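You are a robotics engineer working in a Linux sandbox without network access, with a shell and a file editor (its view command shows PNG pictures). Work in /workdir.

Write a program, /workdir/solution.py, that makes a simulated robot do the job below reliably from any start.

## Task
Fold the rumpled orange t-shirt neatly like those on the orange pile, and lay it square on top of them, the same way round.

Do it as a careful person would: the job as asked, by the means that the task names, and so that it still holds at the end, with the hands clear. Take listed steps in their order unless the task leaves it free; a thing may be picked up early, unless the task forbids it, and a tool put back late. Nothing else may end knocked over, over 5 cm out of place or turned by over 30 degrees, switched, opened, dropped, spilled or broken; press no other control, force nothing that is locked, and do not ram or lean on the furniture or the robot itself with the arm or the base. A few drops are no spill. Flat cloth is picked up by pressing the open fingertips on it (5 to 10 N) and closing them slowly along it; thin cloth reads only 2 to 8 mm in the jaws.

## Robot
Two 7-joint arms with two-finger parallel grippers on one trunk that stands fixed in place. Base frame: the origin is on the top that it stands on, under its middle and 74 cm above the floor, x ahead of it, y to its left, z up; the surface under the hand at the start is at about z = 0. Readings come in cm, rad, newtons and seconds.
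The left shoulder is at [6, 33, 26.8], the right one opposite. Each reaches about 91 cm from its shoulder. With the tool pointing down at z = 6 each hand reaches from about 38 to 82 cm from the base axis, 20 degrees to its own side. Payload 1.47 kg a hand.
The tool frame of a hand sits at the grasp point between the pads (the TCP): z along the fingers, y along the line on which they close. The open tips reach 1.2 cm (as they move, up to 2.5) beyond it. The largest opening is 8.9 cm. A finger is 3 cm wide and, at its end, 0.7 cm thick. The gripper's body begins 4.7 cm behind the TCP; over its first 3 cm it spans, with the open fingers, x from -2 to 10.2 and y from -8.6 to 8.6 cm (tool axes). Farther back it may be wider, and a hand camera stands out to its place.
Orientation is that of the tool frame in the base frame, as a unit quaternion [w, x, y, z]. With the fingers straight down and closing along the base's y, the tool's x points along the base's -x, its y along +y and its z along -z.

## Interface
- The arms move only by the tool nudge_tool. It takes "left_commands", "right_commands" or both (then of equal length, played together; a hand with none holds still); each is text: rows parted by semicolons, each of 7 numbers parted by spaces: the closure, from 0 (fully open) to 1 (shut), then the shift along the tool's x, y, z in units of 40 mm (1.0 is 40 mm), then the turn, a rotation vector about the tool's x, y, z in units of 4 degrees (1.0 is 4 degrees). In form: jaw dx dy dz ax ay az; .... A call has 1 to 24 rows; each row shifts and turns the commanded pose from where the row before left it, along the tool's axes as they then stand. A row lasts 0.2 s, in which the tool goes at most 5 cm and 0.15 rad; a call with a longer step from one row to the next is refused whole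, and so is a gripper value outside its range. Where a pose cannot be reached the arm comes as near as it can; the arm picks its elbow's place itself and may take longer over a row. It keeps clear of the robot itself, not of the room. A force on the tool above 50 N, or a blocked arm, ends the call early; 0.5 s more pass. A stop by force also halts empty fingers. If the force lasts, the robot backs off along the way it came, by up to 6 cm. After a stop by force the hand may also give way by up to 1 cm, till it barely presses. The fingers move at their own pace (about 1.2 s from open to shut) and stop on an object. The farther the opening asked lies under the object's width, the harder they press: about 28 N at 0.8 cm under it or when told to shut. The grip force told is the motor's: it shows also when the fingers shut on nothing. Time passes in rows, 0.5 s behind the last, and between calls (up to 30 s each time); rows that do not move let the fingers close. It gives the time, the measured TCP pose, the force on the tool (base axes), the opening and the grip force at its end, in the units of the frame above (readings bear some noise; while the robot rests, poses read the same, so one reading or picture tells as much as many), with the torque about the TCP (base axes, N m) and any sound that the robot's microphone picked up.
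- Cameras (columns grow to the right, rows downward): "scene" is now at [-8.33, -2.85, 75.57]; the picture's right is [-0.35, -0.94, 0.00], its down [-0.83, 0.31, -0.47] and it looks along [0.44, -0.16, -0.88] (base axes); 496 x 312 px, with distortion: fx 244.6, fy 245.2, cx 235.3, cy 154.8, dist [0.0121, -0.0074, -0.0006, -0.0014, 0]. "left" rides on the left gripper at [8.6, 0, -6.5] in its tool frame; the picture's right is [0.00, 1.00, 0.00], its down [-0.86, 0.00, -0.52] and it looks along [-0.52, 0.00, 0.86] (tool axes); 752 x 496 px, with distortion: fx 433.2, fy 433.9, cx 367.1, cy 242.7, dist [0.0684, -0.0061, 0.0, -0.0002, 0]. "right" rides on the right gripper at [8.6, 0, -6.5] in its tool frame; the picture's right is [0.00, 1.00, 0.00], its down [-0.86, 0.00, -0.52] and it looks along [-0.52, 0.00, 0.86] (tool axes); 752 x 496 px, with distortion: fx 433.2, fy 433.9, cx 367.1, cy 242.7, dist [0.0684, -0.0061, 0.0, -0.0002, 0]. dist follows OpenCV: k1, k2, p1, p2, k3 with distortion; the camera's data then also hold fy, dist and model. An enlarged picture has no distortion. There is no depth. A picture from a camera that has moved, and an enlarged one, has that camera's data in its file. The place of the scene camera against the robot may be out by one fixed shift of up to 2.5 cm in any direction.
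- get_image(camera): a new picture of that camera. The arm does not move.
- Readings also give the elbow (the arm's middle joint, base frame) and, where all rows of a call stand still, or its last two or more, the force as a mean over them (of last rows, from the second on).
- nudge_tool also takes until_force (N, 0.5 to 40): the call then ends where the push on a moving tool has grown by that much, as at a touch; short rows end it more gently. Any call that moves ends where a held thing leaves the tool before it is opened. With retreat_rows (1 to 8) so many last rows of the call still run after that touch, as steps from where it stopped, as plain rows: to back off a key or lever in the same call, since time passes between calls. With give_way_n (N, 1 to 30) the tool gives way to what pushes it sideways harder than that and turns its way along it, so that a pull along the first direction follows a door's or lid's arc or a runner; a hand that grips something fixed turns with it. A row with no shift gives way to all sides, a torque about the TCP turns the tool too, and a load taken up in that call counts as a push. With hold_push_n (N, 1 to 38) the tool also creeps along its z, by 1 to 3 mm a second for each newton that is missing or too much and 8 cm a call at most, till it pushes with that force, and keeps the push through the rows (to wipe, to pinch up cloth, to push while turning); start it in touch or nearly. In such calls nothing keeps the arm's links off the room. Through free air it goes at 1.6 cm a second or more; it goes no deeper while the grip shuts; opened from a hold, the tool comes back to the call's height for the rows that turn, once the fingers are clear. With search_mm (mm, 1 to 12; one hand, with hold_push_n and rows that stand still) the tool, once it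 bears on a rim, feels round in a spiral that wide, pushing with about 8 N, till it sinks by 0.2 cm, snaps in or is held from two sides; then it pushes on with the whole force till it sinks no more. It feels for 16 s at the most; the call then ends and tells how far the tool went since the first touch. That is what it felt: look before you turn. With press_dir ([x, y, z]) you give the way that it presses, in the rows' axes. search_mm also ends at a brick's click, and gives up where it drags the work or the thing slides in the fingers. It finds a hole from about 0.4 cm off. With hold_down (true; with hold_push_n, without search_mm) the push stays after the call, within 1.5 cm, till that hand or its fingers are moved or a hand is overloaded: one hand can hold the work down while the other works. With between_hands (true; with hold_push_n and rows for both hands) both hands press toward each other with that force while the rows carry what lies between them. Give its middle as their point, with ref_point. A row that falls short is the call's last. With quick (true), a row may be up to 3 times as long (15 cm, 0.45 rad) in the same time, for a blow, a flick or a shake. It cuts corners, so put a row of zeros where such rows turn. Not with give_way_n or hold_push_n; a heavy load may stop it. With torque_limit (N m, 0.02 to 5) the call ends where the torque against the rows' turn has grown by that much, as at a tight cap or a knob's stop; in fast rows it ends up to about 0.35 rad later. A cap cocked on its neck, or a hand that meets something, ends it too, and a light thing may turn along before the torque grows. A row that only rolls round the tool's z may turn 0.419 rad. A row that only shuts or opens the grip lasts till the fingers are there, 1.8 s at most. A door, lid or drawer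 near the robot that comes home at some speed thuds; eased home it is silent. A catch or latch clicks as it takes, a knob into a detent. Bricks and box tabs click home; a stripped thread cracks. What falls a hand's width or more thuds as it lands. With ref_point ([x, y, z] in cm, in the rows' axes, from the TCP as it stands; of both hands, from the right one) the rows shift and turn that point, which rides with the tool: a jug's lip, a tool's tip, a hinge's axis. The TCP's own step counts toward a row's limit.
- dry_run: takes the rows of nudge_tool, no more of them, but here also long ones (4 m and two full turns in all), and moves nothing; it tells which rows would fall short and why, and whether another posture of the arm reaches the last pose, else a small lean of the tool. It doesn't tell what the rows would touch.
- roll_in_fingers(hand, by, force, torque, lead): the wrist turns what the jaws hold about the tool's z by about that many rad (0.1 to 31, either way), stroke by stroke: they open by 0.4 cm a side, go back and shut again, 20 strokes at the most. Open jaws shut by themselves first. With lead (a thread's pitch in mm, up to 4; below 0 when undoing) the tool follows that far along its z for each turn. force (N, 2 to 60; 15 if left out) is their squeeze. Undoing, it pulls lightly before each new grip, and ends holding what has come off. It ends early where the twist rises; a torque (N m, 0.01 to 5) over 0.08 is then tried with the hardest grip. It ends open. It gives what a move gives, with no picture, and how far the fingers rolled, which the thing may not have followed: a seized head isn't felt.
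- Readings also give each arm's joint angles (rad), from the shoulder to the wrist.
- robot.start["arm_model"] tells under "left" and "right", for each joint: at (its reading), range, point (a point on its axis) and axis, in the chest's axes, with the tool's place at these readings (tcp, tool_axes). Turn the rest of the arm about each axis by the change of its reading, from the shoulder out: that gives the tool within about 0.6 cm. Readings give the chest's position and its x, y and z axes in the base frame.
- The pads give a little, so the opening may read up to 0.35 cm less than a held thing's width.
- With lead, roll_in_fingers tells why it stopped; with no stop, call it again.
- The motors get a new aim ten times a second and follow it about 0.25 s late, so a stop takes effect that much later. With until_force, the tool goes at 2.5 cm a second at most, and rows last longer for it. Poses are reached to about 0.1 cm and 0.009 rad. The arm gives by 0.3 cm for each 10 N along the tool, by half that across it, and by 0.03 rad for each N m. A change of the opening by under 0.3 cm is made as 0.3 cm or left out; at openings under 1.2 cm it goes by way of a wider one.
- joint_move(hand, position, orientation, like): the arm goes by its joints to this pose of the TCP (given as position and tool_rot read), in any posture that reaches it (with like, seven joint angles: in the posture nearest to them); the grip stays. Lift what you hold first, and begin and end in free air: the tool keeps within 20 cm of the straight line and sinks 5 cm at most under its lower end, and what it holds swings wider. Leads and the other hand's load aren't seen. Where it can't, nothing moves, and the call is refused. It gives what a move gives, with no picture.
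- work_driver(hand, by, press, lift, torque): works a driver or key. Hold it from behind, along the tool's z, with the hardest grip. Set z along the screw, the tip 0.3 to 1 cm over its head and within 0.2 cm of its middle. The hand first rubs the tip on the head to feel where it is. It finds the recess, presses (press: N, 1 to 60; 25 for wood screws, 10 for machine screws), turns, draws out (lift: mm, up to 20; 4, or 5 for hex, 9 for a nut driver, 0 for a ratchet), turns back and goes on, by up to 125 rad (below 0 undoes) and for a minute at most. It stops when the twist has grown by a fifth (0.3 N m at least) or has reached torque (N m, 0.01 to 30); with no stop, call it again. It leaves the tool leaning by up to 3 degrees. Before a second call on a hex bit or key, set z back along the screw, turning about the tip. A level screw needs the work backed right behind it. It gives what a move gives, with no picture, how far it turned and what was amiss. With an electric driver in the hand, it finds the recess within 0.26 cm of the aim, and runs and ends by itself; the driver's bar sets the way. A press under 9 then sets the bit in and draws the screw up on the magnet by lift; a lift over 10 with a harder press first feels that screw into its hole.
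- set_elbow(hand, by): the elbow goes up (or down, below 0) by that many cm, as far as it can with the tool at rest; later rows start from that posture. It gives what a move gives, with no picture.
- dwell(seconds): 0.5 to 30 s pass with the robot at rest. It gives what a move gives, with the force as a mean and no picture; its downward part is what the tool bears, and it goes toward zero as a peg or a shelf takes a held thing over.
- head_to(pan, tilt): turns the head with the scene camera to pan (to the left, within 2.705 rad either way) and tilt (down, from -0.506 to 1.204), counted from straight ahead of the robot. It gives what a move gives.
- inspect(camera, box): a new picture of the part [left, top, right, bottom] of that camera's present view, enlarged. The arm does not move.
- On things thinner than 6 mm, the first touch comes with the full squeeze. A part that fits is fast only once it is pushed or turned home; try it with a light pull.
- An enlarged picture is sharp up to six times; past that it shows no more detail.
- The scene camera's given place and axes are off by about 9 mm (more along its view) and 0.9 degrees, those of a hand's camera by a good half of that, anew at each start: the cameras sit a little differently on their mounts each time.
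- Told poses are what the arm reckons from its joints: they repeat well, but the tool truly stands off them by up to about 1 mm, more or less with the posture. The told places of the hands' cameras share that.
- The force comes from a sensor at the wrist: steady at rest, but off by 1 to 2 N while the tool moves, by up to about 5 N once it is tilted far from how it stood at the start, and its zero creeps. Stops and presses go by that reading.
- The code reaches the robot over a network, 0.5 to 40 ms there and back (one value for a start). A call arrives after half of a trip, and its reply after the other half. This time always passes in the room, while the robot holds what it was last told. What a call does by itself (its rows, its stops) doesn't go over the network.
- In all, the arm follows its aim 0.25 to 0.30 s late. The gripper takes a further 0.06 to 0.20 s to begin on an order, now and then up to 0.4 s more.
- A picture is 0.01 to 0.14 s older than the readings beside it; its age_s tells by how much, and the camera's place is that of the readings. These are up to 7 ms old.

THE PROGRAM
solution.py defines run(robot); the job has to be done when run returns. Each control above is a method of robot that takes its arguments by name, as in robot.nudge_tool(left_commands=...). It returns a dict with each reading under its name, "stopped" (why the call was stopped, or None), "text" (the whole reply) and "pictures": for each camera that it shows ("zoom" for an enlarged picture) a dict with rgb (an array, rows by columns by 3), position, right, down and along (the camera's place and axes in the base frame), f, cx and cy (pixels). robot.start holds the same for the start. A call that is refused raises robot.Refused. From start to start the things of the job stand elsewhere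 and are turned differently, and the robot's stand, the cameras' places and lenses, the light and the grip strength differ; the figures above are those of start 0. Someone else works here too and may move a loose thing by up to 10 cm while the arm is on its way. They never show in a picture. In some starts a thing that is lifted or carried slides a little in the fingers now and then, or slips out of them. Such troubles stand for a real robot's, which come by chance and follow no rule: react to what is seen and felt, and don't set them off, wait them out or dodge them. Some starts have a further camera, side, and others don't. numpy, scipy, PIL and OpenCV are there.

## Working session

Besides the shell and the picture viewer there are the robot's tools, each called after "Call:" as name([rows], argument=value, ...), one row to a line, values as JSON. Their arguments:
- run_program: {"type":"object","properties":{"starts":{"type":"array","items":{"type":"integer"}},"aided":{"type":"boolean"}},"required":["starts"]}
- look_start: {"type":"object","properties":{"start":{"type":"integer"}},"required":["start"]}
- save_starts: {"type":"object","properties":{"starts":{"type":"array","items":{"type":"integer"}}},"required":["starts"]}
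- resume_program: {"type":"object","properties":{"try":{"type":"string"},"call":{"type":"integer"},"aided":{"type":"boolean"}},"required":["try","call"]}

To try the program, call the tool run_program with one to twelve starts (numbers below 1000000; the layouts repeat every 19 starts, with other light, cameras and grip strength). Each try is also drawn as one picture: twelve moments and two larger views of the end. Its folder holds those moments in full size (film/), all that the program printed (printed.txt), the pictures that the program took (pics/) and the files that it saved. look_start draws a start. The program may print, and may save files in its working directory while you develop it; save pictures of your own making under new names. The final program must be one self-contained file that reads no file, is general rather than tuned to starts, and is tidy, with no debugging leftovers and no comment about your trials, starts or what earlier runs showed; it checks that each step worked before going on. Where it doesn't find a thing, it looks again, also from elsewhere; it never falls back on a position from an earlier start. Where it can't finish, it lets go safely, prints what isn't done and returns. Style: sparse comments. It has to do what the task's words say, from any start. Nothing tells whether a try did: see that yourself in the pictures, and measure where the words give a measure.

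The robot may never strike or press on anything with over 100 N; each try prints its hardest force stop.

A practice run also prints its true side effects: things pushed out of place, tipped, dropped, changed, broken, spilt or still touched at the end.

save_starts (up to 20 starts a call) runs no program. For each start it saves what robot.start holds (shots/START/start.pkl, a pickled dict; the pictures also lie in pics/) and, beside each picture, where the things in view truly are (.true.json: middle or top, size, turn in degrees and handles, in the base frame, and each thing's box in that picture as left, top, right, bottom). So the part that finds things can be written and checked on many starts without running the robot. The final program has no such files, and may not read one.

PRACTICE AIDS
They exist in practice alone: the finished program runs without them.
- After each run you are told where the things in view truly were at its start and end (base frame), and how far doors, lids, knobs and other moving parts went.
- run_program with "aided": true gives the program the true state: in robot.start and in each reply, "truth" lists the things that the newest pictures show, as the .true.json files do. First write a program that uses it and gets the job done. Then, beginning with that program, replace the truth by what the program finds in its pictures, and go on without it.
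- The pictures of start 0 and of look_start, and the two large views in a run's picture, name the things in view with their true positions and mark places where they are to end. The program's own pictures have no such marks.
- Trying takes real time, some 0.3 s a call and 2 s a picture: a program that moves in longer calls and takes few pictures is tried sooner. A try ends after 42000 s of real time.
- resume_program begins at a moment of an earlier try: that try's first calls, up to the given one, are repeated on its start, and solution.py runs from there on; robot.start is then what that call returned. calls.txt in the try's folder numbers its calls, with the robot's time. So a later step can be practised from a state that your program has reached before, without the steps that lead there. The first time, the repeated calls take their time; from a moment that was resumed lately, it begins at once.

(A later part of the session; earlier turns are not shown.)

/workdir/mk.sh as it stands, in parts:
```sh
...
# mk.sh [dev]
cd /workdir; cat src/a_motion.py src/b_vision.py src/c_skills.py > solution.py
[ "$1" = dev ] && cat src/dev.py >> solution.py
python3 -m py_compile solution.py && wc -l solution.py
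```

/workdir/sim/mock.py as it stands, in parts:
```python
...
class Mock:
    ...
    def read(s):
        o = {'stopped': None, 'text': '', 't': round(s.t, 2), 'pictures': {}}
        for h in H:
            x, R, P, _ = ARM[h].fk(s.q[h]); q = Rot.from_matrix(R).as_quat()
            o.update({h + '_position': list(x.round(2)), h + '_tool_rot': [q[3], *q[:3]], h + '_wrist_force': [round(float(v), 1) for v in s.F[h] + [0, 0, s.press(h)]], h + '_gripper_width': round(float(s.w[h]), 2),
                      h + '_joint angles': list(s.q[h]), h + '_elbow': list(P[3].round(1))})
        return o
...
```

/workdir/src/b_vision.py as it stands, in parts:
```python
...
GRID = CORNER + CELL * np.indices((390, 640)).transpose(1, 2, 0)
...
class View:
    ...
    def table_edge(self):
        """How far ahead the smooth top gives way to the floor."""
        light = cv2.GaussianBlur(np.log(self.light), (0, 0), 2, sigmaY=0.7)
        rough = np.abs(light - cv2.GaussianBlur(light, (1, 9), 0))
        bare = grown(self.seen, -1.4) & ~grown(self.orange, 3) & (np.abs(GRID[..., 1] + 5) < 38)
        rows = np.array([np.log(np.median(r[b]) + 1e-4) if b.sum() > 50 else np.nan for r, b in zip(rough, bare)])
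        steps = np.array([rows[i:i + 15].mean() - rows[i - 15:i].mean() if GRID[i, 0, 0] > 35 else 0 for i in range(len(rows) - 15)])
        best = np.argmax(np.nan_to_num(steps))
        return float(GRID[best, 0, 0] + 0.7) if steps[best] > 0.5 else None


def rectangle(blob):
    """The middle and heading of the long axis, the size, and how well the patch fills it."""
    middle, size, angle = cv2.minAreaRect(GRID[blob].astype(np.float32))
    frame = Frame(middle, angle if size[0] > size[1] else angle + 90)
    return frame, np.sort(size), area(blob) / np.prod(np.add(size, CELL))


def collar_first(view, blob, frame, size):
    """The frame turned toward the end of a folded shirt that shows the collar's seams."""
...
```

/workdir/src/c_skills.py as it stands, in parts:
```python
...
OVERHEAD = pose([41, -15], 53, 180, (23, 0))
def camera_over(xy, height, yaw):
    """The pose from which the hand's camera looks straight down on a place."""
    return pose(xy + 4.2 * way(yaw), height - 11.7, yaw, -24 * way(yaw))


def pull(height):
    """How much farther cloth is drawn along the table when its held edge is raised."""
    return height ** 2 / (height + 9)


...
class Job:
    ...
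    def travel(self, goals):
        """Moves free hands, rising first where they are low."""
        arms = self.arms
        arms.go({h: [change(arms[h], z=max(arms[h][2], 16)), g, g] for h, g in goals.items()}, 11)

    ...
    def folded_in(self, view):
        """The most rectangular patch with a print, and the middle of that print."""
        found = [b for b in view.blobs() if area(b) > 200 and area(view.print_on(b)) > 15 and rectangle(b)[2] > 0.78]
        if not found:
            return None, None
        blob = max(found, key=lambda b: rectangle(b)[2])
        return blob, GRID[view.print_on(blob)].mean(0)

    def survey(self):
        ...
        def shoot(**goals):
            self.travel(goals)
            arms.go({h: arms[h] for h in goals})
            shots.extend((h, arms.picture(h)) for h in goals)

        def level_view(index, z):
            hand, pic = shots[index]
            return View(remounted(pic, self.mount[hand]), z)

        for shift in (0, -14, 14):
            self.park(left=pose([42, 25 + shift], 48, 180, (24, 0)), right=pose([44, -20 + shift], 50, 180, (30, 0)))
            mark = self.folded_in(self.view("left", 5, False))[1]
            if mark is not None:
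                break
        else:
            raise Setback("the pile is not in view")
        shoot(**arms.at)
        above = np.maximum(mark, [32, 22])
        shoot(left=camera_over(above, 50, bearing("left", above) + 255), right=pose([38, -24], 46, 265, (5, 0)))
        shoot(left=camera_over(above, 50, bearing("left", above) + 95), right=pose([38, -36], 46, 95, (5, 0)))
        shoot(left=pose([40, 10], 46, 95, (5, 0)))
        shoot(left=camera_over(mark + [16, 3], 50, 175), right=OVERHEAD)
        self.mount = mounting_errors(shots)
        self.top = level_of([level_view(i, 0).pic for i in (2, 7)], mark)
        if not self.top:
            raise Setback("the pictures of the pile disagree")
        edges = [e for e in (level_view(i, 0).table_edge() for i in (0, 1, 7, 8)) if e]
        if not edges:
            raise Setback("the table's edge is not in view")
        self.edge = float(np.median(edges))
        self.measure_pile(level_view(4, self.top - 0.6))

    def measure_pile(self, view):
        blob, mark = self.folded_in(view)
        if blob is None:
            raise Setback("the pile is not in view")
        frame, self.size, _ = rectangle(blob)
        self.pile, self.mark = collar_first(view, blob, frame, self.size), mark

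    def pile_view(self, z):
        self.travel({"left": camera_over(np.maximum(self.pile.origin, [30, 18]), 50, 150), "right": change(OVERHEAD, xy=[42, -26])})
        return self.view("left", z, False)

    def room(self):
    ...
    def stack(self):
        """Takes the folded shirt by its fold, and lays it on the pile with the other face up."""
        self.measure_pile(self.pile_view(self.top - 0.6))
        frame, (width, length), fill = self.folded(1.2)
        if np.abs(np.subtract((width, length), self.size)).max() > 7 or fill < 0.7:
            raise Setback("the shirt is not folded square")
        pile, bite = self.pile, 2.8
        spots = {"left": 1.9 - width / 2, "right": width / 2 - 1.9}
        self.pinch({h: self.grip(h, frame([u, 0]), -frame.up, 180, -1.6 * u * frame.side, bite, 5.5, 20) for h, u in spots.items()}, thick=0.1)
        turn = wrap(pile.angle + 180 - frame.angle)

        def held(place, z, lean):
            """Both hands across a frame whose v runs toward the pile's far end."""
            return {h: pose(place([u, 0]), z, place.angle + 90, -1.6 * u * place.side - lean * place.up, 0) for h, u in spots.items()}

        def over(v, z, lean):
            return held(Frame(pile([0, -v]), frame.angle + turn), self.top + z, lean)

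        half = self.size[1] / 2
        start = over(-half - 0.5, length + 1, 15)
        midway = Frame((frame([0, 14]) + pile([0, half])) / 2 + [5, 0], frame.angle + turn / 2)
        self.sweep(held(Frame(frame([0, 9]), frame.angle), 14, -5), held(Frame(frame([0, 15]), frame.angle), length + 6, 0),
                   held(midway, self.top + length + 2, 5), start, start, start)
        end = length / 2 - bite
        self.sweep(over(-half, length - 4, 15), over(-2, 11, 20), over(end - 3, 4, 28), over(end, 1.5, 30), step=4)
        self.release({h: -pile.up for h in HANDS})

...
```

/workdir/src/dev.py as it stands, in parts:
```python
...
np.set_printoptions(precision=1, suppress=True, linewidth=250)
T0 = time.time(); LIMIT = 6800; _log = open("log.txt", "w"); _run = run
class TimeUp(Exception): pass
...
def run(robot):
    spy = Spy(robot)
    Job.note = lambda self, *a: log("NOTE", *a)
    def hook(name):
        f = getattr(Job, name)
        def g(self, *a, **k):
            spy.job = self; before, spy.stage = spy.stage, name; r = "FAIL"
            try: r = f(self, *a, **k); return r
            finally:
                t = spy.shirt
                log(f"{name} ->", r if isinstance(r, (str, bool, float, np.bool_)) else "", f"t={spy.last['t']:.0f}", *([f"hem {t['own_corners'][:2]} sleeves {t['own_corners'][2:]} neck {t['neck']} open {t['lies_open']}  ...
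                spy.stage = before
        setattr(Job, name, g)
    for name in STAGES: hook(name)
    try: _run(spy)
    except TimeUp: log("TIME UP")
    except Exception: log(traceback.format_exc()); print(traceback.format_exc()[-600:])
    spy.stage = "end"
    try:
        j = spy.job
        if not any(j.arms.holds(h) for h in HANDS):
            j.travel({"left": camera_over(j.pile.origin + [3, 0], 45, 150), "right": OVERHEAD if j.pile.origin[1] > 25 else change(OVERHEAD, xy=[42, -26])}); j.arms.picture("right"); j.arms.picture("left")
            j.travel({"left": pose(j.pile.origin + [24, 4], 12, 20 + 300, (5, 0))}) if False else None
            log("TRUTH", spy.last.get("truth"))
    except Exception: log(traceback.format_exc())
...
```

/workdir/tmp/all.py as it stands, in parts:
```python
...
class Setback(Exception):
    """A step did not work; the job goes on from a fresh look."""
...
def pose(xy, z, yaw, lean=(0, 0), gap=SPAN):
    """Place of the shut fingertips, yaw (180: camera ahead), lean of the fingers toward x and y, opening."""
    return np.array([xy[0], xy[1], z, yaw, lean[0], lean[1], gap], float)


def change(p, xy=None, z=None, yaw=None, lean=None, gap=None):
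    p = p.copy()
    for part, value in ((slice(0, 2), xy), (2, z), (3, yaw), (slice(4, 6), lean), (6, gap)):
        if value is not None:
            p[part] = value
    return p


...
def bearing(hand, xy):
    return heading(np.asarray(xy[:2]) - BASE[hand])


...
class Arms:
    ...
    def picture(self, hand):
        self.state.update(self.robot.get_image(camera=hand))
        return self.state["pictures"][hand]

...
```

```bash
cd /workdir && cat sh.py lib.py lg.py lq.py gr.py pk.py
```

```text
import sys,glob,cv2,re,pk
# sh.py run cols scale n n n ...
r,cols,k=sys.argv[1],int(sys.argv[2]),float(sys.argv[3]); ims=[]
for n in sys.argv[4:]:
    rr=r
    if ':' in n: s,n=n.split(':'); rr=r.split('start')[0]+'start'+s
    if n[0]=='v':
        f=glob.glob(f'/workdir/runs/{rr}/v{int(n[1:]):03d}_*.pkl')[0]; im=pk.load(f,sc=k*0.66)
    elif n[0]=='o':
        f=glob.glob(f'/workdir/runs/{rr}/v{int(n[1:]):03d}_*.pkl')[0]; im=pk.ortho_file(f,5,68,-50,30,6*k)
    else:
        f=glob.glob(f'/workdir/runs/{rr}/s{int(n):03d}_*.jpg')[0]; im=cv2.imread(f); im=cv2.resize(im,(int(496*k),int(496*k*im.shape[0]/im.shape[1])),interpolation=cv2.INTER_AREA if im.shape[1]>496*k else cv2.INTER_CUBIC)
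        cv2.putText(im,f.split('start')[-1][:-4],(4,16),0,0.55,(0,255,255),2)
    ims.append(im)
pk.grid(ims,cols)
import pickle,glob,sys,numpy as np,cv2
np.set_printoptions(precision=2,suppress=True,linewidth=220)
src=''.join(open(f'/workdir/src/{n}.py').read() for n in ('a_motion','b_vision','c_skills'))
exec(compile(src,'sol','exec'))
class FakeArms(Arms):
    def __init__(s,state): s.state=state
def loadv(f,z=0.5,pile=True,mount=False):
    d=pickle.load(open(f,'rb')); a=FakeArms(d['state']); scr=a.fingers(d['hand']); j=d.get('job')
    if pile and j and j.get('pile') is not None: scr.append(block(Frame(*j['pile']),j['size']/2+1.3,j['top']+0.3))
    pic=remounted(d['pic'],j['mount'][d['hand']]) if mount else d['pic']
    return d,View(pic,z,scr)
import sys,re
# lg.py run start from to
r,a,b=sys.argv[1],int(sys.argv[2]),int(sys.argv[3]); on=a<=1
for l in open(f'/workdir/runs/{r}/log.txt'):
    m=re.match(r'   #(\d+) ',l)
    if m:
        on=a<=int(m.group(1))<=b
        l=re.sub(r' q\[[^\]]*\]','',l) if len(sys.argv)<5 else l
        l=re.sub(r'\[\s+','[',re.sub(r'\s+',' ',l)).replace('the force on the tool changed by as much as was asked','FORCE').replace('stopped in row','stop').replace('nudge','n')
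        l=re.sub(r'; the com.*','',l); l=re.sub(r'(\d)\. ',r'\1 ',l); l=re.sub(r'(\d)\.\]',r'\1]',l); l=re.sub(r' r=\d+','',l)
        if on: print(l[:230])
    elif on: print(l[:60].split(' hem')[0].rstrip())
import sys,re
# compact joint log
for r in sys.argv[1:]:
    print('==',r)
    for l in open(f'/workdir/runs/{r}/log.txt'):
        if l.startswith('   #'):
            l=re.sub(r' F\[[^\]]*\]','',l); l=re.sub(r' w[\d.]+','',l); l=re.sub(r' r=\d+','',l)
            l=re.sub(r'\[\s+','[',re.sub(r'\s+',' ',l)); l=re.sub(r'(\d)\.([ \]])',r'\1\2',l); l=l.replace('nudge','n').replace('0.','.') if 0 else l.replace('nudge','n')
            print(l[:260])
        elif '->' in l or 'REFUSED' in l: print(l.split(' hem')[0].rstrip()[:200])
import sys,re
for r in sys.argv[1:]:
    print('==',r); last={'l':8.9,'r':8.9}; pend=[]; out=[]
    for l in open(f'/workdir/runs/{r}/log.txt'):
        m=re.match(r'   #(\d+) (\w+) t=([\d.]+)',l)
        if m:
            for h,p,F,w in re.findall(r'([lr])\[([^\]]*)\] F\[([^\]]*)\] w([\d.]+)',l):
                w=float(w); F=[float(v) for v in F.split()]
                if w<2 and last[h]>2: pend.append(f"#{m.group(1)} {h}GRIP {w} Fz{F[2]:.0f} z{float(p.split()[2]):.1f}")
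                elif w<2 and abs(w-last[h])>0.05: pend.append(f"#{m.group(1)} {h} {last[h]}>{w}")
                last[h]=w
        elif '->' in l:
            if pend: print('  ',l.split(' t=')[0][:26].ljust(26),'; '.join(pend)); pend=[]
        elif 'SETBACK' in l: print('  ',l.strip()[:80])
import sys,cv2,numpy as np,pickle,os
def project(pic,P):
    P=np.atleast_2d(np.array(P,float))-pic['position']
    c=np.stack([P@pic['right'],P@pic['down'],P@pic['along']],1)
    x,y=c[:,0]/c[:,2],c[:,1]/c[:,2]; r2=x*x+y*y
    k=pic.get('dist',np.zeros(5)); f=1+k[0]*r2+k[1]*r2*r2
    return np.stack([pic['f']*(x*f+2*k[2]*x*y+k[3]*(r2+2*x*x))+pic['cx'],pic.get('fy',pic['f'])*(y*f+k[2]*(r2+2*y*y)+2*k[3]*x*y)+pic['cy']],1)
def load(f,crop=None,sc=1,marks=True):
    d=pickle.load(open(f,'rb')); pic=d['pic']; im=pic['rgb'][:,:,::-1].copy()
    t=next((t for t in d.get('truth') or [] if t['name']=='orange t-shirt'),None)
    uv=project(pic,t['own_corners']+[t['neck']]) if t and marks else []
    if crop: im=im[crop[1]:crop[3],crop[0]:crop[2]]; uv=[p-crop[:2] for p in uv]
    im=cv2.resize(im,None,fx=sc,fy=sc,interpolation=cv2.INTER_AREA if sc<1 else cv2.INTER_CUBIC)
    for p,c in zip(uv,[(255,0,0),(255,0,0),(0,255,0),(0,255,0),(255,255,0)]):
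        if np.abs(p).max()<5000: cv2.circle(im,tuple(int(v*sc) for v in p),4,c,1)
    cv2.putText(im,f.split('start')[-1][:-4],(4,16),0,0.55,(0,255,255),2)
    return im
def grid(ims,cols,out='/workdir/tmp/m.png'):
    H=max(i.shape[0] for i in ims);W=max(i.shape[1] for i in ims)
    ims=[cv2.copyMakeBorder(i,0,H-i.shape[0],0,W-i.shape[1],0) for i in ims]
    while len(ims)%cols: ims.append(ims[0]*0)
    cv2.imwrite(out,np.vstack([np.hstack(ims[i:i+cols]) for i in range(0,len(ims),cols)]))
def ortho(pic,x0=0,x1=70,y0=-60,y1=45,k=8,z=0.3):
    X,Y=np.meshgrid(np.arange(x1,x0,-1/k),np.arange(y1,y0,-1/k),indexing='ij')
    uv=project(pic,np.stack([X.ravel(),Y.ravel(),np.full(X.size,z)],1)).reshape(*X.shape,2).astype(np.float32)
    im=cv2.remap(pic['rgb'][:,:,::-1].copy(),uv[...,0],uv[...,1],cv2.INTER_CUBIC)
    return im
def ortho_file(f,x0=0,x1=70,y0=-60,y1=45,k=8,z=0.3,ticks=True):
    d=pickle.load(open(f,'rb')); im=ortho(d['pic'],x0,x1,y0,y1,k,z)
    px=lambda p:(int((y1-p[1])*k),int((x1-p[0])*k))
    if ticks:
        for x in range(-20,80,10):
            for y in range(-70,60,10): cv2.drawMarker(im,px((x,y)),(255,255,255),cv2.MARKER_CROSS,5,1)
    t=next((t for t in d.get('truth') or [] if t['name']=='orange t-shirt'),None)
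    if t:
        for p,c in zip(t['own_corners']+[t['neck']],[(255,0,0),(255,0,0),(0,255,0),(0,255,0),(255,255,0)]): cv2.circle(im,px(p),4,c,1)
    cv2.putText(im,f.split('start')[-1][:-4],(4,16),0,0.55,(0,255,255),2)
    return im
```

```bash
cd /workdir && python3 sh.py 010_start0 2 1.0 v100 14:v$(ls runs/010_start14/v*_stack.pkl | head -1 | sed 's/.*\/v0*\([0-9]*\)_.*/\1/') 18:v$(ls runs/010_start18/v*_stack.pkl | head -1| sed 's/.*\/v0*\([0-9]*\)_.*/\1/') 4:v$(ls runs/010_start4/v*_stack.pkl | head -1| sed 's/.*\/v0*\([0-9]*\)_.*/\1/'); tail -8 runs/010_start0/log.txt | cut -c1-300
```

```text
    raise Setback("the pile is not in view")
<run_path>.Setback: the pile is not in view

   #101 nudge3 t=131.1 r=794 l[24.5 18.7 37.7] F[-0.1  0.   0.4] w8.88 q[ 0.5 -0.8  0.1  2.3  0.   1.7  0.1] r[ 41.1 -25.9  55.2] F[-0.2 -0.2  0.1] w8.88 q[ 0.4 -0.5 -0.1  1.7 -0.2  1.6  0.3] 
TRUTH [{'name': 'orange t-shirt', 'centre': [31.9, -7.7, 2.6], 'corners': [[42.2, -13.3, 0.5], [39.5, -1.1, 3.1], [23.8, 3.1, 0.8], [26.5, -17.8, 0.8]], 'top_z': 7.3, 'own_corners': [[30.3, -6.7, 0.1], [32.5, -13.0, 0.1], [34.0, -16.9, 0.5], [26.8, 0.8, 0.1]], 'lies_open': 0.24, 'neck': [29.8, -19.0
 {'name': 'folded orange t-shirt', 'centre': [24.9, 16.7, 5.2], 'size': [18.9, 22.9, 2.1], 'yaw': 84.0, 'tilt': 0, 'foot_top_z': [4.2, 6.2]}
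 {'name': 'folded orange t-shirt', 'centre': [24.7, 17.8, 3.1], 'size': [18.9, 22.9, 2.1], 'yaw': 85.0, 'tilt': 0, 'foot_top_z': [1.8, 4.3]}
 {'name': 'folded orange t-shirt', 'centre': [24.1, 17.5, 1.0], 'size': [18.9, 22.9, 2.1], 'yaw': 82.0, 'tilt': 0, 'foot_top_z': [-0.2, 2.2]}]
```

View /workdir/tmp/m.png

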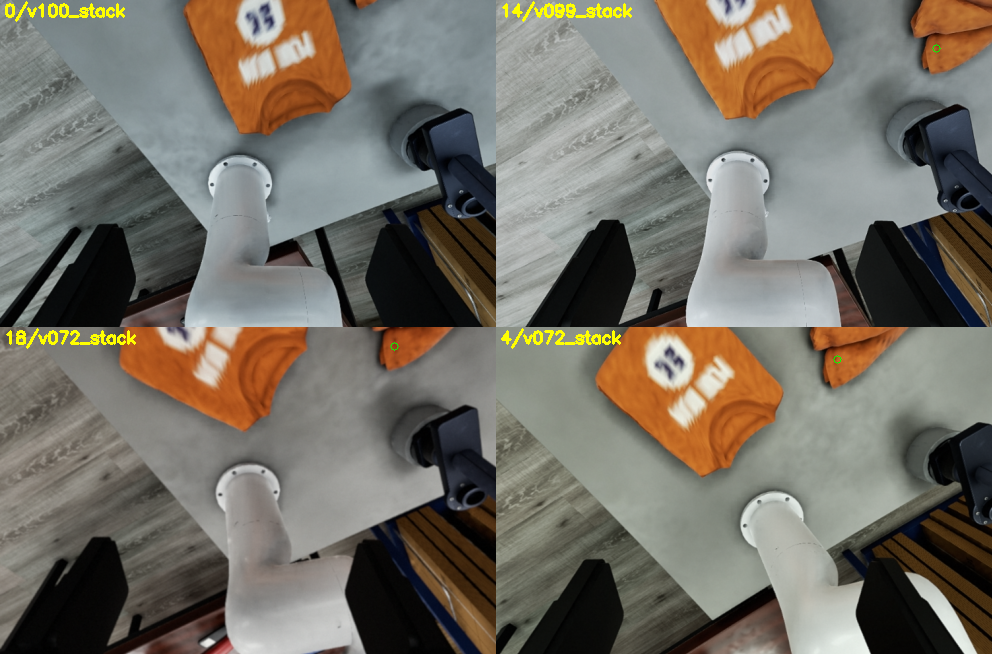

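```bash
cd /workdir && python3 lq.py 010_start14 | cut -c1-215 | sed -n '14,110p'
```

```text
 #22 n4 t=21.2 l[37.5 34.1 44.3] q[0.5 -0.7 -0.3 2 -0.2 1.6 0 ] r[40.1 -15 55.2] q[-0.3 -0.5 0.5 1.6 0.1 1.6 0.3] 
 #24 n3 t=22.4 l[37.5 34 44.4] q[0.5 -0.7 -0.3 2 -0.2 1.6 0 ] r[40.1 -15 55.2] q[-0.3 -0.5 0.5 1.6 0.1 1.6 0.3] 
 #25 n9 t=24.9 l[37.5 34 44.4] q[0.5 -0.7 -0.3 2 -0.2 1.6 0 ] r[23.1 -5.7 14.5] q[0.2 -0.5 0.8 2.7 0.5 0.9 -0.2] 
 #26 n4 t=26.3 l[37.5 34 44.4] q[0.5 -0.7 -0.3 2 -0.2 1.6 0 ] r[23.4 -5.5 11.9] q[0.2 -0.5 0.9 2.7 0.5 0.8 -0.1] 
 #27 n5 t=27.8 l[37.5 34 44.4] q[0.5 -0.7 -0.3 2 -0.2 1.6 0 ] r[25.2 -7.5 12.2] q[0.2 -0.5 0.8 2.7 0.5 0.8 -0.2] 
take_tip -> right t=28
 #29 n11 t=30.6 l[37.4 34 44.3] q[0.5 -0.7 -0.3 2 -0.2 1.6 0 ] r[37.5 -0.8 56.3] q[-0 -0 0.9 1.1 -0.1 1.8 0.2] 
 #31 n14 t=34.7 l[36 -7.3 40.9] q[0.6 -0 0.4 1.6 -0.3 1.4 1.1] r[25.2 -43.9 26.4] q[-0.4 -0.9 -0.1 2.6 -0.1 1.5 -0.1] 
 #34 n7 t=37.5 l[37.5 -2.8 14 ] q[0.5 0.1 0.3 2.2 -0.1 0.9 0.5] r[25.2 -43.9 26.4] q[-0.4 -0.9 -0.1 2.6 -0.1 1.5 -0.1] 
 #36 n4 t=38.8 l[37.4 -2.8 11.5] q[0.5 0.2 0.3 2.2 -0.1 0.8 0.5] r[25.2 -43.9 26.4] q[-0.4 -0.9 -0.1 2.6 -0.1 1.5 -0.1] 
 #38 n5 t=40.4 l[36.4 -4.8 11.6] q[0.6 0.2 0.3 2.1 -0.1 0.8 0.5] r[25.2 -43.9 26.4] q[-0.4 -0.9 -0.1 2.6 -0.1 1.5 -0.1] 
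take_lowest ->  t=40
 #40 n11 t=43.9 l[47 4.8 48.3] q[0.5 -0.1 0.2 1.5 -0.2 1.5 0.6] r[47.1 -41.3 48.3] q[-0.2 -0.4 -0 1.8 0.1 1.4 -0.2] 
 #42 n12 t=47.0 l[22.9 5 25.5] q[0.7 -0.5 0.3 2.4 0.1 1.2 0.8] r[23.4 -41.5 25.5] q[-0.4 -0.9 -0.1 2.6 -0 1.5 -0.4] 
lay_out ->  t=47
 #44 n9 t=49.9 l[22.9 4.9 25.5] q[0.7 -0.5 0.3 2.4 0.1 1.2 0.8] r[23.3 -42.5 20.9] q[-0.4 -0.9 -0.1 2.8 -0.1 1.4 -0.4] 
 #45 n7 t=52.0 l[22.9 4.9 25.5] q[0.7 -0.5 0.3 2.4 0.1 1.2 0.8] r[40.3 -15.1 55.1] q[-0.4 -0.5 0.6 1.6 0.2 1.6 0.2] 
 #46 joint1 t=53.5 l[22.9 4.9 25.5] q[0.7 -0.5 0.3 2.4 0.1 1.2 0.8] r[40.3 -15.1 55.1] q[0.3 -0.4 0.2 1.6 -0.1 1.6 0.5] 
 #48 n9 t=56.5 l[23 5.9 21.1] q[0.7 -0.5 0.3 2.6 0.2 1.1 0.7] r[40.3 -15.1 55.1] q[0.3 -0.4 0.2 1.6 -0.1 1.6 0.5] 
 #50 n10 t=59.2 l[38.8 -3.2 13.7] q[0.6 0.2 0.3 2.1 -0.1 0.9 0.7] r[23.2 -43.5 14.3] q[0 -0.9 -0.6 2.9 -0.5 1.3 0.1] 
 #51 n4 t=60.5 l[38.9 -3.2 11.4] q[0.6 0.2 0.3 2.1 -0.1 0.8 0.7] r[23.3 -43.4 11.6] q[0 -0.9 -0.6 2.9 -0.5 1.2 0.1] 
 #52 n5 t=62.2 l[38.5 -5.4 11.5] q[0.6 0.3 0.3 2.1 -0.1 0.8 0.8] r[23.7 -41.3 11.6] q[0.1 -0.9 -0.6 3 -0.4 1.2 0.1] 
take -> 21.68 t=62
 #54 n11 t=65.2 l[47.1 4.3 48.4] q[0.5 -0.1 0.2 1.5 -0.2 1.5 0.9] r[47.1 -40.5 48.3] q[0.5 -0.5 -0.5 1.8 -0.2 1.4 -0.2] 
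 #56 n12 t=68.1 l[23.1 4.2 25.4] q[0.7 -0.5 0.2 2.4 0.1 1.2 1.1] r[23.3 -40.8 25.3] q[0.2 -1 -0.4 2.6 -0.3 1.6 -0.2] 
lay_out ->  t=68
 #58 n9 t=71.0 l[23 4.2 25.4] q[0.7 -0.5 0.2 2.4 0.1 1.2 1.1] r[23.2 -41.8 21 ] q[0.1 -1 -0.5 2.7 -0.3 1.5 -0.3] 
 #59 n7 t=73.0 l[23 4.2 25.4] q[0.7 -0.5 0.2 2.4 0.1 1.2 1.1] r[40.2 -14.9 55.1] q[0.2 -0.4 0.3 1.6 -0.1 1.6 0.5] 
 #61 n9 t=75.4 l[23 4.2 25.4] q[0.7 -0.5 0.2 2.4 0.1 1.2 1.1] r[42.3 -2.3 13.9] q[0.3 0.1 0.4 2.2 -0.1 0.9 0.8] 
 #63 n4 t=76.7 l[23 4.2 25.4] q[0.7 -0.5 0.2 2.4 0.1 1.2 1.1] r[42.3 -2.2 11.4] q[0.3 0.2 0.4 2.2 -0.1 0.8 0.8] 
 #65 n5 t=78.3 l[23 4.2 25.4] q[0.7 -0.5 0.2 2.4 0.1 1.2 1.1] r[42.2 -4.5 11.5] q[0.3 0.1 0.4 2.2 -0.1 0.8 0.7] 
take -> -71.48 t=78
 #67 n13 t=81.6 l[47 -2.7 54.3] q[0.8 0.1 0.1 1.1 -0.3 1.6 -0.8] r[47.2 -32.9 45.3] q[-0.2 -0.4 0.1 1.9 0.1 1.3 1.5] 
 #69 n12 t=85.3 l[22.2 -3 22.7] q[1 -0.3 0.3 2.4 -0.3 1 -0.1] r[26.9 -32.9 15.4] q[-0.1 -0.8 0.1 2.9 0.1 1.2 1.5] 
 #72 n3 t=87.3 l[12.2 -2.9 21.8] q[1.1 -0.3 0.1 2.4 0.3 1.2 -0.5] r[19.8 -32.9 19.8] q[-0.1 -0.9 0.1 2.8 0.1 1.6 1.5] 
lay_by_side -> 29.0 t=87
 #74 n9 t=90.4 l[34.1 -2.8 12.6] q[0.9 0.3 -0.2 1.9 0.4 1.2 -1 ] r[25 -32.9 12.5] q[-0.2 -0.5 0.2 2.8 0.1 1.3 1.5] 
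 #76 n5 t=92.7 l[36.5 -2.8 20.6] q[0.9 0.3 -0.2 1.7 0.3 1.5 -1 ] r[27.6 -32.9 20.5] q[-0.2 -0.5 0.2 2.5 0.1 1.5 1.5] 
fold_near_side ->  t=93
 #78 n8 t=95.7 l[37.5 34.1 44.3] q[0.5 -0.7 -0.3 2 -0.2 1.6 0.1] r[40.1 -14.9 55.1] q[0.2 -0.4 0.3 1.6 -0.1 1.6 0.5] 
 #80 n10 t=99.7 l[43.6 -2.8 13.7] q[1 0.3 -0.2 2 0.1 0.9 -0.9] r[43.6 -33 13.9] q[-0.2 -0.2 0.2 2.5 0 0.8 1.5] 
 #81 n4 t=101.0 l[43.5 -3 11.4] q[1 0.3 -0.2 2 0.1 0.8 -0.9] r[43.6 -33 11.4] q[-0.2 -0.1 0.2 2.5 0 0.7 1.5] 
 #82 n5 t=102.6 l[41.3 -2.9 11.5] q[1 0.3 -0.2 2.1 0.1 0.8 -0.8] r[41.3 -33 11.5] q[-0.1 -0.2 0.1 2.6 0.1 0.7 1.5] 
 #84 n11 t=105.4 l[41.5 -2.9 12.9] q[1.2 0.1 -0.3 2.3 -0.6 0.5 -0.2] r[41 -33 12.9] q[-0.1 -0.5 0.1 3 0.1 0.2 1.5] 
 #86 n5 t=107.0 l[39 -2.9 20.9] q[1.2 -0.1 -0.2 2.3 -0.6 0.7 -0.3] r[38.7 -33 21 ] q[-0.1 -0.8 0.1 2.9 0.1 0.7 1.5] 
fold_far_side ->  t=107
 #88 n8 t=109.1 l[37.2 33.9 44.5] q[0.8 -0.8 -0.4 2 -0.4 1.6 0.2] r[39.9 -15 55.3] q[0.3 -0.4 0.2 1.6 -0.1 1.6 0.5] 
 #90 n13 t=112.5 l[43 -32.2 14.3] q[1 1 0 0.9 0.2 1.1 2.1] r[27.9 -34.5 14.2] q[0.2 -0.8 -0.3 2.9 -0.2 1.1 0.1] 
 #91 n4 t=113.8 l[43 -32.2 12.1] q[1 1 0 0.9 0.2 1 2.1] r[27.8 -34.3 11.8] q[0.2 -0.8 -0.3 3 -0.3 1 0.1] 
 #92 n5 t=115.4 l[42.3 -31.9 11.9] q[1 1 0 1 0.2 1 2.1] r[27.8 -32.1 11.8] q[0.3 -0.8 -0.3 3 -0.2 1 0.2] 
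 #94 n14 t=119.1 l[42.6 -0.2 13.8] q[0.5 0.2 0.1 2.2 0.6 0.8 0.1] r[27.1 -0.6 13.6] q[0.5 0.1 0.7 2.2 -0.5 1.2 1.5] 
 #96 n5 t=120.7 l[42.7 2.3 21.6] q[0.4 0 0.1 2.1 0.6 1.1 0.2] r[27.1 1.8 21.5] q[0.5 0.1 0.8 2 -0.4 1.4 1.4] 
fold_hem ->  t=121
 #98 n7 t=122.8 l[26.4 20.4 41.3] q[0.5 -0.8 0.1 2.1 0 1.7 -0 ] r[41 -25.9 55.4] q[0.4 -0.5 -0 1.7 -0.1 1.6 0.3] 
stack -> FAIL t=123
 #100 n3 t=124.1 l[27.8 20.4 37.8] q[0.5 -0.8 0 2.3 0 1.6 -0 ] r[41.1 -26 55.2] q[0.4 -0.5 -0 1.7 -0.1 1.6 0.3] 
```

```bash
cd /workdir && grep -h -c "" runs/010_start*/log.txt; grep -i -h "short\|stop\|REFUSED\|sound\|block" runs/010_start*/log.txt | sed 's/ F\[[^]]*\]//g' | cut -c1-330; grep -h "NOTE survey" -A0 runs/010_start*/log.txt | cut -c1-120
```

```text
92
92
85
91
85
85
NOTE survey 56.8 [25.2 16.7] 174.05 [18.6 22.2] 5.6 {'left': array([-0.3,  0.1,  0.3, -0.1, -0.1, -0. ]), 'right': array
--
NOTE survey 46.9 [28.6 18.3] -180.0 [18.6 22.4] 5.3 {'left': array([-0.4,  0. , -0.1,  0.3, -0.1,  0.3]), 'right': array
--
NOTE survey 56.9 [27.8 22.1] 160.64 [18.4 22.3] 5.4 {'left': array([-0.1, -0.1, -0.2,  0.4,  0.4,  0.3]), 'right': array
--
NOTE survey 51.9 [31.5 24.4] -146.31 [18.5 22.4] 5.2 {'left': array([ 0.2,  0.2, -0.1,  0.6,  0.1,  0.6]), 'right': arra
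--
NOTE survey 61.9 [33.9 31.9] -165.96 [18.6 22.4] 5.3 {'left': array([-0. , -0.1,  0.5, -0.8,  0. , -0.2]), 'right': arra
--
NOTE survey 61.8 [37.2 38.9] -162.47 [18.4 22.4] 5.7 {'left': array([ 0. ,  0. , -0.8,  0.4, -0.1,  0.2]), 'right': arra
```

```bash
cd /workdir && python3 - <<'EOF'
p='src/c_skills.py'; s=open(p).read()
s=s.replace('''def pull(height):''','''def beside(place, turn):
    """A pose of the left hand, turned sideways, whose camera has the pile in full view."""
    above = np.maximum(place, [32, 22])
    return camera_over(above, 50, bearing("left", above) + turn)


def pull(height):''')
s=s.replace('''        above = np.maximum(mark, [32, 22])
        shoot(left=camera_over(above, 50, bearing("left", above) + 255), right=pose([38, -24], 46, 265, (5, 0)))
        shoot(left=camera_over(above, 50, bearing("left", above) + 95), right=pose([38, -36], 46, 95, (5, 0)))
''','''        shoot(left=beside(mark, 255), right=pose([38, -24], 46, 265, (5, 0)))
        shoot(left=beside(mark, 95), right=pose([38, -36], 46, 95, (5, 0)))
''')
s=s.replace('''        self.measure_pile(level_view(4, self.top - 0.6))

    def measure_pile(self, view):
        blob, mark = self.folded_in(view)
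        if blob is None:
            raise Setback("the pile is not in view")
        frame, self.size, _ = rectangle(blob)
        self.pile, self.mark = collar_first(view, blob, frame, self.size), mark

    def pile_view(self, z):
        self.travel({"left": camera_over(np.maximum(self.pile.origin, [30, 18]), 50, 150), "right": change(OVERHEAD, xy=[42, -26])})
        return self.view("left", z, False)
''','''        self.measure_pile(level_view(i, self.top - 0.6) for i in (4, 2))

    def measure_pile(self, views):
        for view in views:
            blob, mark = self.folded_in(view)
            if blob is not None:
                frame, self.size, _ = rectangle(blob)
                self.pile, self.mark = collar_first(view, blob, frame, self.size), mark
                return
        raise Setback("the pile is not in view")

    def pile_views(self, z):
        for turn in (95, 255):
            self.travel({"left": beside(self.pile.origin, turn), "right": change(OVERHEAD, xy=[42, -28])})
            yield self.view("left", z, False)
''')
s=s.replace("self.measure_pile(self.pile_view(self.top - 0.6))","self.measure_pile(self.pile_views(self.top - 0.6))")
s=s.replace("return float(GRID[best, 0, 0] + 0.7)","return float(GRID[best, 0, 0] + 1.2)")
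open(p,'w').write(s)
p='src/b_vision.py'; s=open(p).read()
s=s.replace("return float(GRID[best, 0, 0] + 0.7)","return float(GRID[best, 0, 0] + 1.2)")
open(p,'w').write(s)
p='src/dev.py'; s=open(p).read()
s=s.replace('''j.travel({"left": camera_over(j.pile.origin + [3, 0], 45, 150), "right": OVERHEAD if j.pile.origin[1] > 25 else change(OVERHEAD, xy=[42, -26])}); j.arms.picture("right"); j.arms.picture("left")
            j.travel({"left": pose(j.pile.origin + [24, 4], 12, 20 + 300, (5, 0))}) if False else None
''','''j.travel({"left": beside(j.pile.origin, 95), "right": change(OVERHEAD, xy=[42, -26])}); j.arms.picture("right"); j.arms.picture("left")
''')
s=s.replace("LIMIT = 6800","LIMIT = 8000")
open(p,'w').write(s)
EOF
./mk.sh dev; cat sim/go.py; ls sim
```

```text
1056 solution.py
"""usage: go.py start [key=value ...]; runs the sources on the mock, with a film in tmp/f<start>.png"""
import sys,time,types,mock,pk,numpy as np,cv2,pickle
np.set_printoptions(precision=1,suppress=True,linewidth=220)
def load():
    S=types.ModuleType('S'); src=''.join(open(f'/workdir/src/{n}.py').read() for n in ('a_motion','b_vision','c_skills')); open('/workdir/tmp/all.py','w').write(src)
    exec(compile(src,'/workdir/tmp/all.py','exec'),S.__dict__); return S
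TOP=((34,0,125),(34,0,0),(1,0,0),760)
NAMES=['H','H','S','S','N']
def held(m,h):
    G=m.grip[h]
    if not G: return '-'
    uv=mock.C.UV[G['i']]; c=uv.mean(0)
    return '(%.0f,%.0f%s%s w%.2f)'%(*c,' spread' if np.ptp(uv,axis=0).max()>8 else '',{2:' F',1:' B',3:''}[int(2*(mock.C.SIDE[G['i']]>=0).any()+(mock.C.SIDE[G['i']]<=0).any())],G['w'])
def hook(S,m,quiet=False,after=('take_tip','take_lowest','lay_out','lay_by_side','fold_near_side','fold_far_side','fold_hem','stack')):
    fmt=lambda a:[np.round(x,2) if isinstance(x,(float,np.floating,list)) else x for x in a]
    S.Job.note=lambda self,*a: print('  t=%.0f'%m.t,*fmt(a))
    def wrap(n,snap):
        f=getattr(S.Job,n)
        def g(self,*a,**k):
            try: r=f(self,*a,**k); return r
            except Exception: r='FAIL'; raise
            finally:
                if not quiet: print('t=%.0f'%m.t,n,*fmt([r] if isinstance(r,(bool,float,str,np.bool_)) else []),held(m,'left'),held(m,'right'),'x%d'%mock.C.crossings(),flush=True)
                if snap: m.snap(TOP,n); film(m,f'/workdir/tmp/f{m.id}.png')
        setattr(S.Job,n,g)
    for n in after: wrap(n,True)
    wrap('take',False)
def film(m,out,cols=6,k=0.5): pk.grid([cv2.resize(i,None,fx=k,fy=k,interpolation=cv2.INTER_AREA) for i in m.film],cols,out)
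if __name__=='__main__':
    s=int(sys.argv[1]); kw={k:eval(v) for k,v in (a.split('=') for a in sys.argv[2:])}
    S=load(); S.mounting_errors=lambda shots:{h:np.zeros(6) for h in S.HANDS}; m=mock.Mock(s,err=0,**kw); hook(S,m); t=time.time()
    try: S.run(m)
    finally:
        m.snap(TOP,'end'); film(m,f'/workdir/tmp/f{s}.png'); print('RESULT',s,m.score(),'t=%.0f awake=%.0f real=%.0f'%(m.t,m.awake,time.time()-t))
cloth.py
draw.py
go.py
godev.py
heaps
jit.py
k1.py
kmock.py
mock.py
t1.py
t2.py
x1.py
x2.py
x3.py
```

```bash
cd /workdir/sim && (PYTHONPATH=/workdir timeout 540 python3 go.py 0 > ../tmp/g0.txt 2>&1 & PYTHONPATH=/workdir timeout 540 python3 go.py 7 > ../tmp/g7.txt 2>&1; wait); tail -40 ../tmp/g0.txt; tail -40 ../tmp/g7.txt
```

```text
Traceback (most recent call last):
  File "/workdir/sim/go.py", line 2, in <module>
    import sys,time,types,mock,pk,numpy as np,cv2,pickle
  File "/workdir/sim/mock.py", line 3, in <module>
    import numpy as np, cv2
ModuleNotFoundError: No module named 'cv2'
Traceback (most recent call last):
  File "/workdir/sim/go.py", line 2, in <module>
    import sys,time,types,mock,pk,numpy as np,cv2,pickle
  File "/workdir/sim/mock.py", line 3, in <module>
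    import numpy as np, cv2
ModuleNotFoundError: No module named 'cv2'
```

```bash
cd /workdir/sim && echo $PYTHONPATH; (PYTHONPATH=$PYTHONPATH:/workdir timeout 540 python3 go.py 0 > ../tmp/g0.txt 2>&1 & PYTHONPATH=$PYTHONPATH:/workdir timeout 540 python3 go.py 7 > ../tmp/g7.txt 2>&1; wait); tail -40 ../tmp/g0.txt; tail -40 ../tmp/g7.txt
```

```text
  t=217 seen hem [] -> corners
t=223 take -1.78 (-15,2 w0.34) (15,2 w0.34) x1356
t=230 lay_out (-15,2 w0.34) (15,2 w0.34) x734
  t=235 seen  [] -> tip
t=245 take_tip left (-14,1 w0.34) - x1522
t=256 take_lowest (-14,1 w0.34) (23,32 w0.34) x4338
t=262 lay_out (-14,1 w0.34) (23,32 w0.34) x3243
  t=266 seen  [-1] -> sleeves
t=273 take 44.31 (-23,32 w0.34) (22,29 w0.34) x3925
t=279 lay_out (-23,32 w0.34) (22,29 w0.34) x884
  t=283 kept 21.4 31.37
  t=283 seen hem [] -> side
t=288 take -76.05 (-23,32 w0.34) (-15,2 w0.22) x1603
t=295 lay_by_side 32.0 (-23,32 w0.34) (-15,2 w0.22) x213
t=299 fold_near_side - - x1913
  t=301 near fold [ 29.9 -38. ] 86.38 0.46 [-7.9 -8.2] -8.71 -0.04 34.21
   ! t=308.3 POST       left -0.7 [ 2.1  0.5 -1.   2.3  0.2  0.3 -0.7] [37. -7.  7.] [ 2. 16. 51.]
t=311 fold_far_side - - x3057
  t=314 folded [ 34.4 -21.7] 90.0 [20.  34.6] 0.93
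t=314 fold_hem FAIL - - x3110
  t=314 SETBACK the sides are not folded square
  t=315 seen hem [] -> corners
t=321 take -0.34 (-11,33 w1.11) (-10,1 w0.58) x3552
t=327 lay_out (-11,33 w1.11) (-10,1 w0.58) x1518
  t=331 seen hem [] -> corners
   ! t=336.0 POST       left -0.2 [-1.  -0.4  2.2  2.4  0.6  0.6  0.8] [21. -7.  3.] [ 1. 19. 52.]
t=337 take -0.28 (-11,33 w0.44) (-8,1 w0.56) x3174
t=343 lay_out (-11,33 w0.44) (-8,1 w0.56) x1586
  t=348 seen  [1] -> side
t=355 take 19.51 (23,31 w0.34) (15,2 w0.34) x3626
t=364 lay_by_side - - x1283
  t=366 seen  [-1] -> tip
t=375 take_tip left (-23,31 w0.34) - x1545
t=386 take_lowest (-23,31 w0.34) (17,11 spread w0.37) x4826
t=392 lay_out (-23,31 w0.34) (17,11 spread w0.37) x5784
  t=397 seen  [] -> corners
t=402 take -47.25 (-23,31 w0.34) (-15,1 w0.34) x6426
t=408 lay_out (-23,31 w0.34) (-15,1 w0.34) x335
  t=412 seen  [] -> tip
t=420 take_tip left (-19,33 w0.45) - x625
  t=138 seen  [] -> corners
t=145 take 39.99 (14,1 w0.34) (21,30 w0.59) x6145
t=151 lay_out (14,1 w0.34) (21,30 w0.59) x1024
  t=156 seen hem [] -> corners
t=161 take 74.34 (-15,1 w0.34) (15,1 w0.22) x1312
t=168 lay_out (-15,1 w0.34) (15,1 w0.22) x509
  t=172 seen hem [] -> corners
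t=178 take -1.08 (-15,2 w0.34) (15,1 w0.34) x1328
t=184 lay_out (-15,2 w0.34) (15,1 w0.34) x384
  t=189 seen  [] -> tip
t=198 take_tip right - (-14,1 w0.34) x430
t=210 take_lowest (23,31 w0.34) (-14,1 w0.34) x930
t=216 lay_out (23,31 w0.34) (-14,1 w0.34) x2658
  t=220 seen  [] -> corners
t=228 take -36.51 (12,37 w0.34) (-24,32 w0.34) x3971
t=234 lay_out (12,37 w0.34) (-24,32 w0.34) x1502
  t=237 seen hem [] -> corners
t=243 take 0.83 (15,2 w0.34) (-15,1 w0.22) x1990
t=249 lay_out (15,2 w0.34) (-15,1 w0.22) x685
  t=252 seen  [] -> tip
t=260 take_tip right - (14,3 w0.40) x1479
t=272 take_lowest (-21,33 w0.34) (14,3 w0.40) x4022
t=278 lay_out (-21,33 w0.34) (14,3 w0.40) x3011
  t=283 seen  [] -> corners
t=290 take -26.72 (-9,38 w0.34) (23,31 w0.34) x3590
t=296 lay_out (-9,38 w0.34) (23,31 w0.34) x1066
  t=300 seen hem [] -> corners
t=305 take 8.52 (-15,1 w0.34) (15,1 w0.34) x1297
t=311 lay_out (-15,1 w0.34) (15,1 w0.34) x152
  t=315 seen  [] -> tip
t=324 take_tip right - (-14,1 w0.34) x374
t=336 take_lowest (23,32 w0.34) (-14,1 w0.34) x3539
t=342 lay_out (23,32 w0.34) (-14,1 w0.34) x3418
  t=346 seen  [1] -> sleeves
t=351 take -40.55 (23,32 w0.34) (-24,32 w0.34) x3849
t=357 lay_out (23,32 w0.34) (-24,32 w0.34) x1475
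  t=361 seen  [] -> tip
t=372 take_tip right - (14,1 w0.34) x1709
t=384 take_lowest (-24,32 w0.34) (14,1 w0.34) x3623
t=390 lay_out (-24,32 w0.34) (14,1 w0.34) x2900
```

```bash
cd /workdir && head -42 tmp/g0.txt; echo; head -24 tmp/g7.txt; python3 -c "
import cv2
for s in (0,7):
    im=cv2.imread(f'/workdir/tmp/f{s}.png'); print(im.shape)"
```

```text
  t=17 seen  [] -> tip
t=26 take_tip right - (14,19 w0.51) x6179
t=32 take_lowest FAIL - (14,19 w0.51) x3403
t=32 fold_near_side FAIL - (14,19 w0.51) x3403
  t=32 SETBACK the shirt did not unfold
  t=37 seen  [] -> tip
t=45 take_tip right - (-22,32 w0.40) x7840
t=58 take_lowest (15,1 w0.34) (-22,32 w0.40) x5654
t=64 lay_out (15,1 w0.34) (-22,32 w0.40) x2943
  t=69 seen  [] -> corners
t=74 take -65.73 (15,1 w0.34) (24,32 w0.34) x3557
t=80 lay_out (15,1 w0.34) (24,32 w0.34) x696
  t=84 seen  [] -> tip
t=93 take_tip left (14,1 w0.38) - x946
t=104 take_lowest (14,1 w0.38) (-24,32 w0.34) x6742
t=110 lay_out (14,1 w0.38) (-24,32 w0.34) x3386
  t=114 seen  [-1] -> sleeves
t=122 take 33.9 (24,32 w0.34) (-22,32 w0.34) x3694
t=128 lay_out (24,32 w0.34) (-22,32 w0.34) x1431
  t=132 seen  [] -> tip
t=143 take_tip right - (-14,1 w0.34) x1956
t=155 take_lowest (23,33 w0.34) (-14,1 w0.34) x3735
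t=161 lay_out (23,33 w0.34) (-14,1 w0.34) x1597
  t=167 seen  [] -> corners
t=174 take -38.95 (8,36 w0.37) (-23,32 w0.34) x4064
t=180 lay_out (8,36 w0.37) (-23,32 w0.34) x880
  t=183 seen hem [-1] -> corners
t=189 take 82.05 (14,1 w0.34) (13,34 w0.77) x1730
t=195 lay_out (14,1 w0.34) (13,34 w0.77) x1181
  t=199 seen hem [-1] -> corners
t=205 take 93.53 (-15,1 w0.34) (15,1 w0.34) x1581
t=212 lay_out (-15,1 w0.34) (15,1 w0.34) x411
  t=217 seen hem [] -> corners
t=223 take -1.78 (-15,2 w0.34) (15,2 w0.34) x1356
t=230 lay_out (-15,2 w0.34) (15,2 w0.34) x734
  t=235 seen  [] -> tip
t=245 take_tip left (-14,1 w0.34) - x1522
t=256 take_lowest (-14,1 w0.34) (23,32 w0.34) x4338
t=262 lay_out (-14,1 w0.34) (23,32 w0.34) x3243
  t=266 seen  [-1] -> sleeves
t=273 take 44.31 (-23,32 w0.34) (22,29 w0.34) x3925
t=279 lay_out (-23,32 w0.34) (22,29 w0.34) x884

  t=17 seen  [] -> tip
t=25 take_tip right - (19,26 w0.34) x8545
t=37 take_lowest (-20,19 spread w0.34) (19,26 w0.34) x5063
t=43 lay_out (-20,19 spread w0.34) (19,26 w0.34) x7632
  t=46 seen  [] -> corners
t=51 take -42.22 (-20,19 spread w0.34) (14,1 w0.34) x7757
t=58 lay_out (-20,19 spread w0.34) (14,1 w0.34) x4092
   ! t=59.5 SIGN             [-12. -47.  46.] [ 24. -34.  16.] [ 0.5 -1.  -0.5  2.8 -0.4  1.5 -0.3]
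  t=61 seen  [] -> tip
t=69 take_tip right - (-19,17 spread w0.46) x4090
t=82 take_lowest (23,32 w0.34) (-19,17 spread w0.46) x3972
t=88 lay_out (23,32 w0.34) (-19,17 spread w0.46) x6771
  t=91 seen  [] -> corners
t=96 take -43.12 (23,32 w0.34) (14,1 w0.34) x7394
t=103 lay_out (23,32 w0.34) (14,1 w0.34) x264
  t=108 seen  [-1] -> tip
t=117 take_tip right - (23,31 w0.34) x945
t=128 take_lowest (-21,24 spread w0.34) (23,31 w0.34) x2593
t=134 lay_out (-21,24 spread w0.34) (23,31 w0.34) x5143
  t=138 seen  [] -> corners
t=145 take 39.99 (14,1 w0.34) (21,30 w0.59) x6145
t=151 lay_out (14,1 w0.34) (21,30 w0.59) x1024
  t=156 seen hem [] -> corners
t=161 take 74.34 (-15,1 w0.34) (15,1 w0.22) x1312
(1488, 1800, 3)
(1488, 1800, 3)
```

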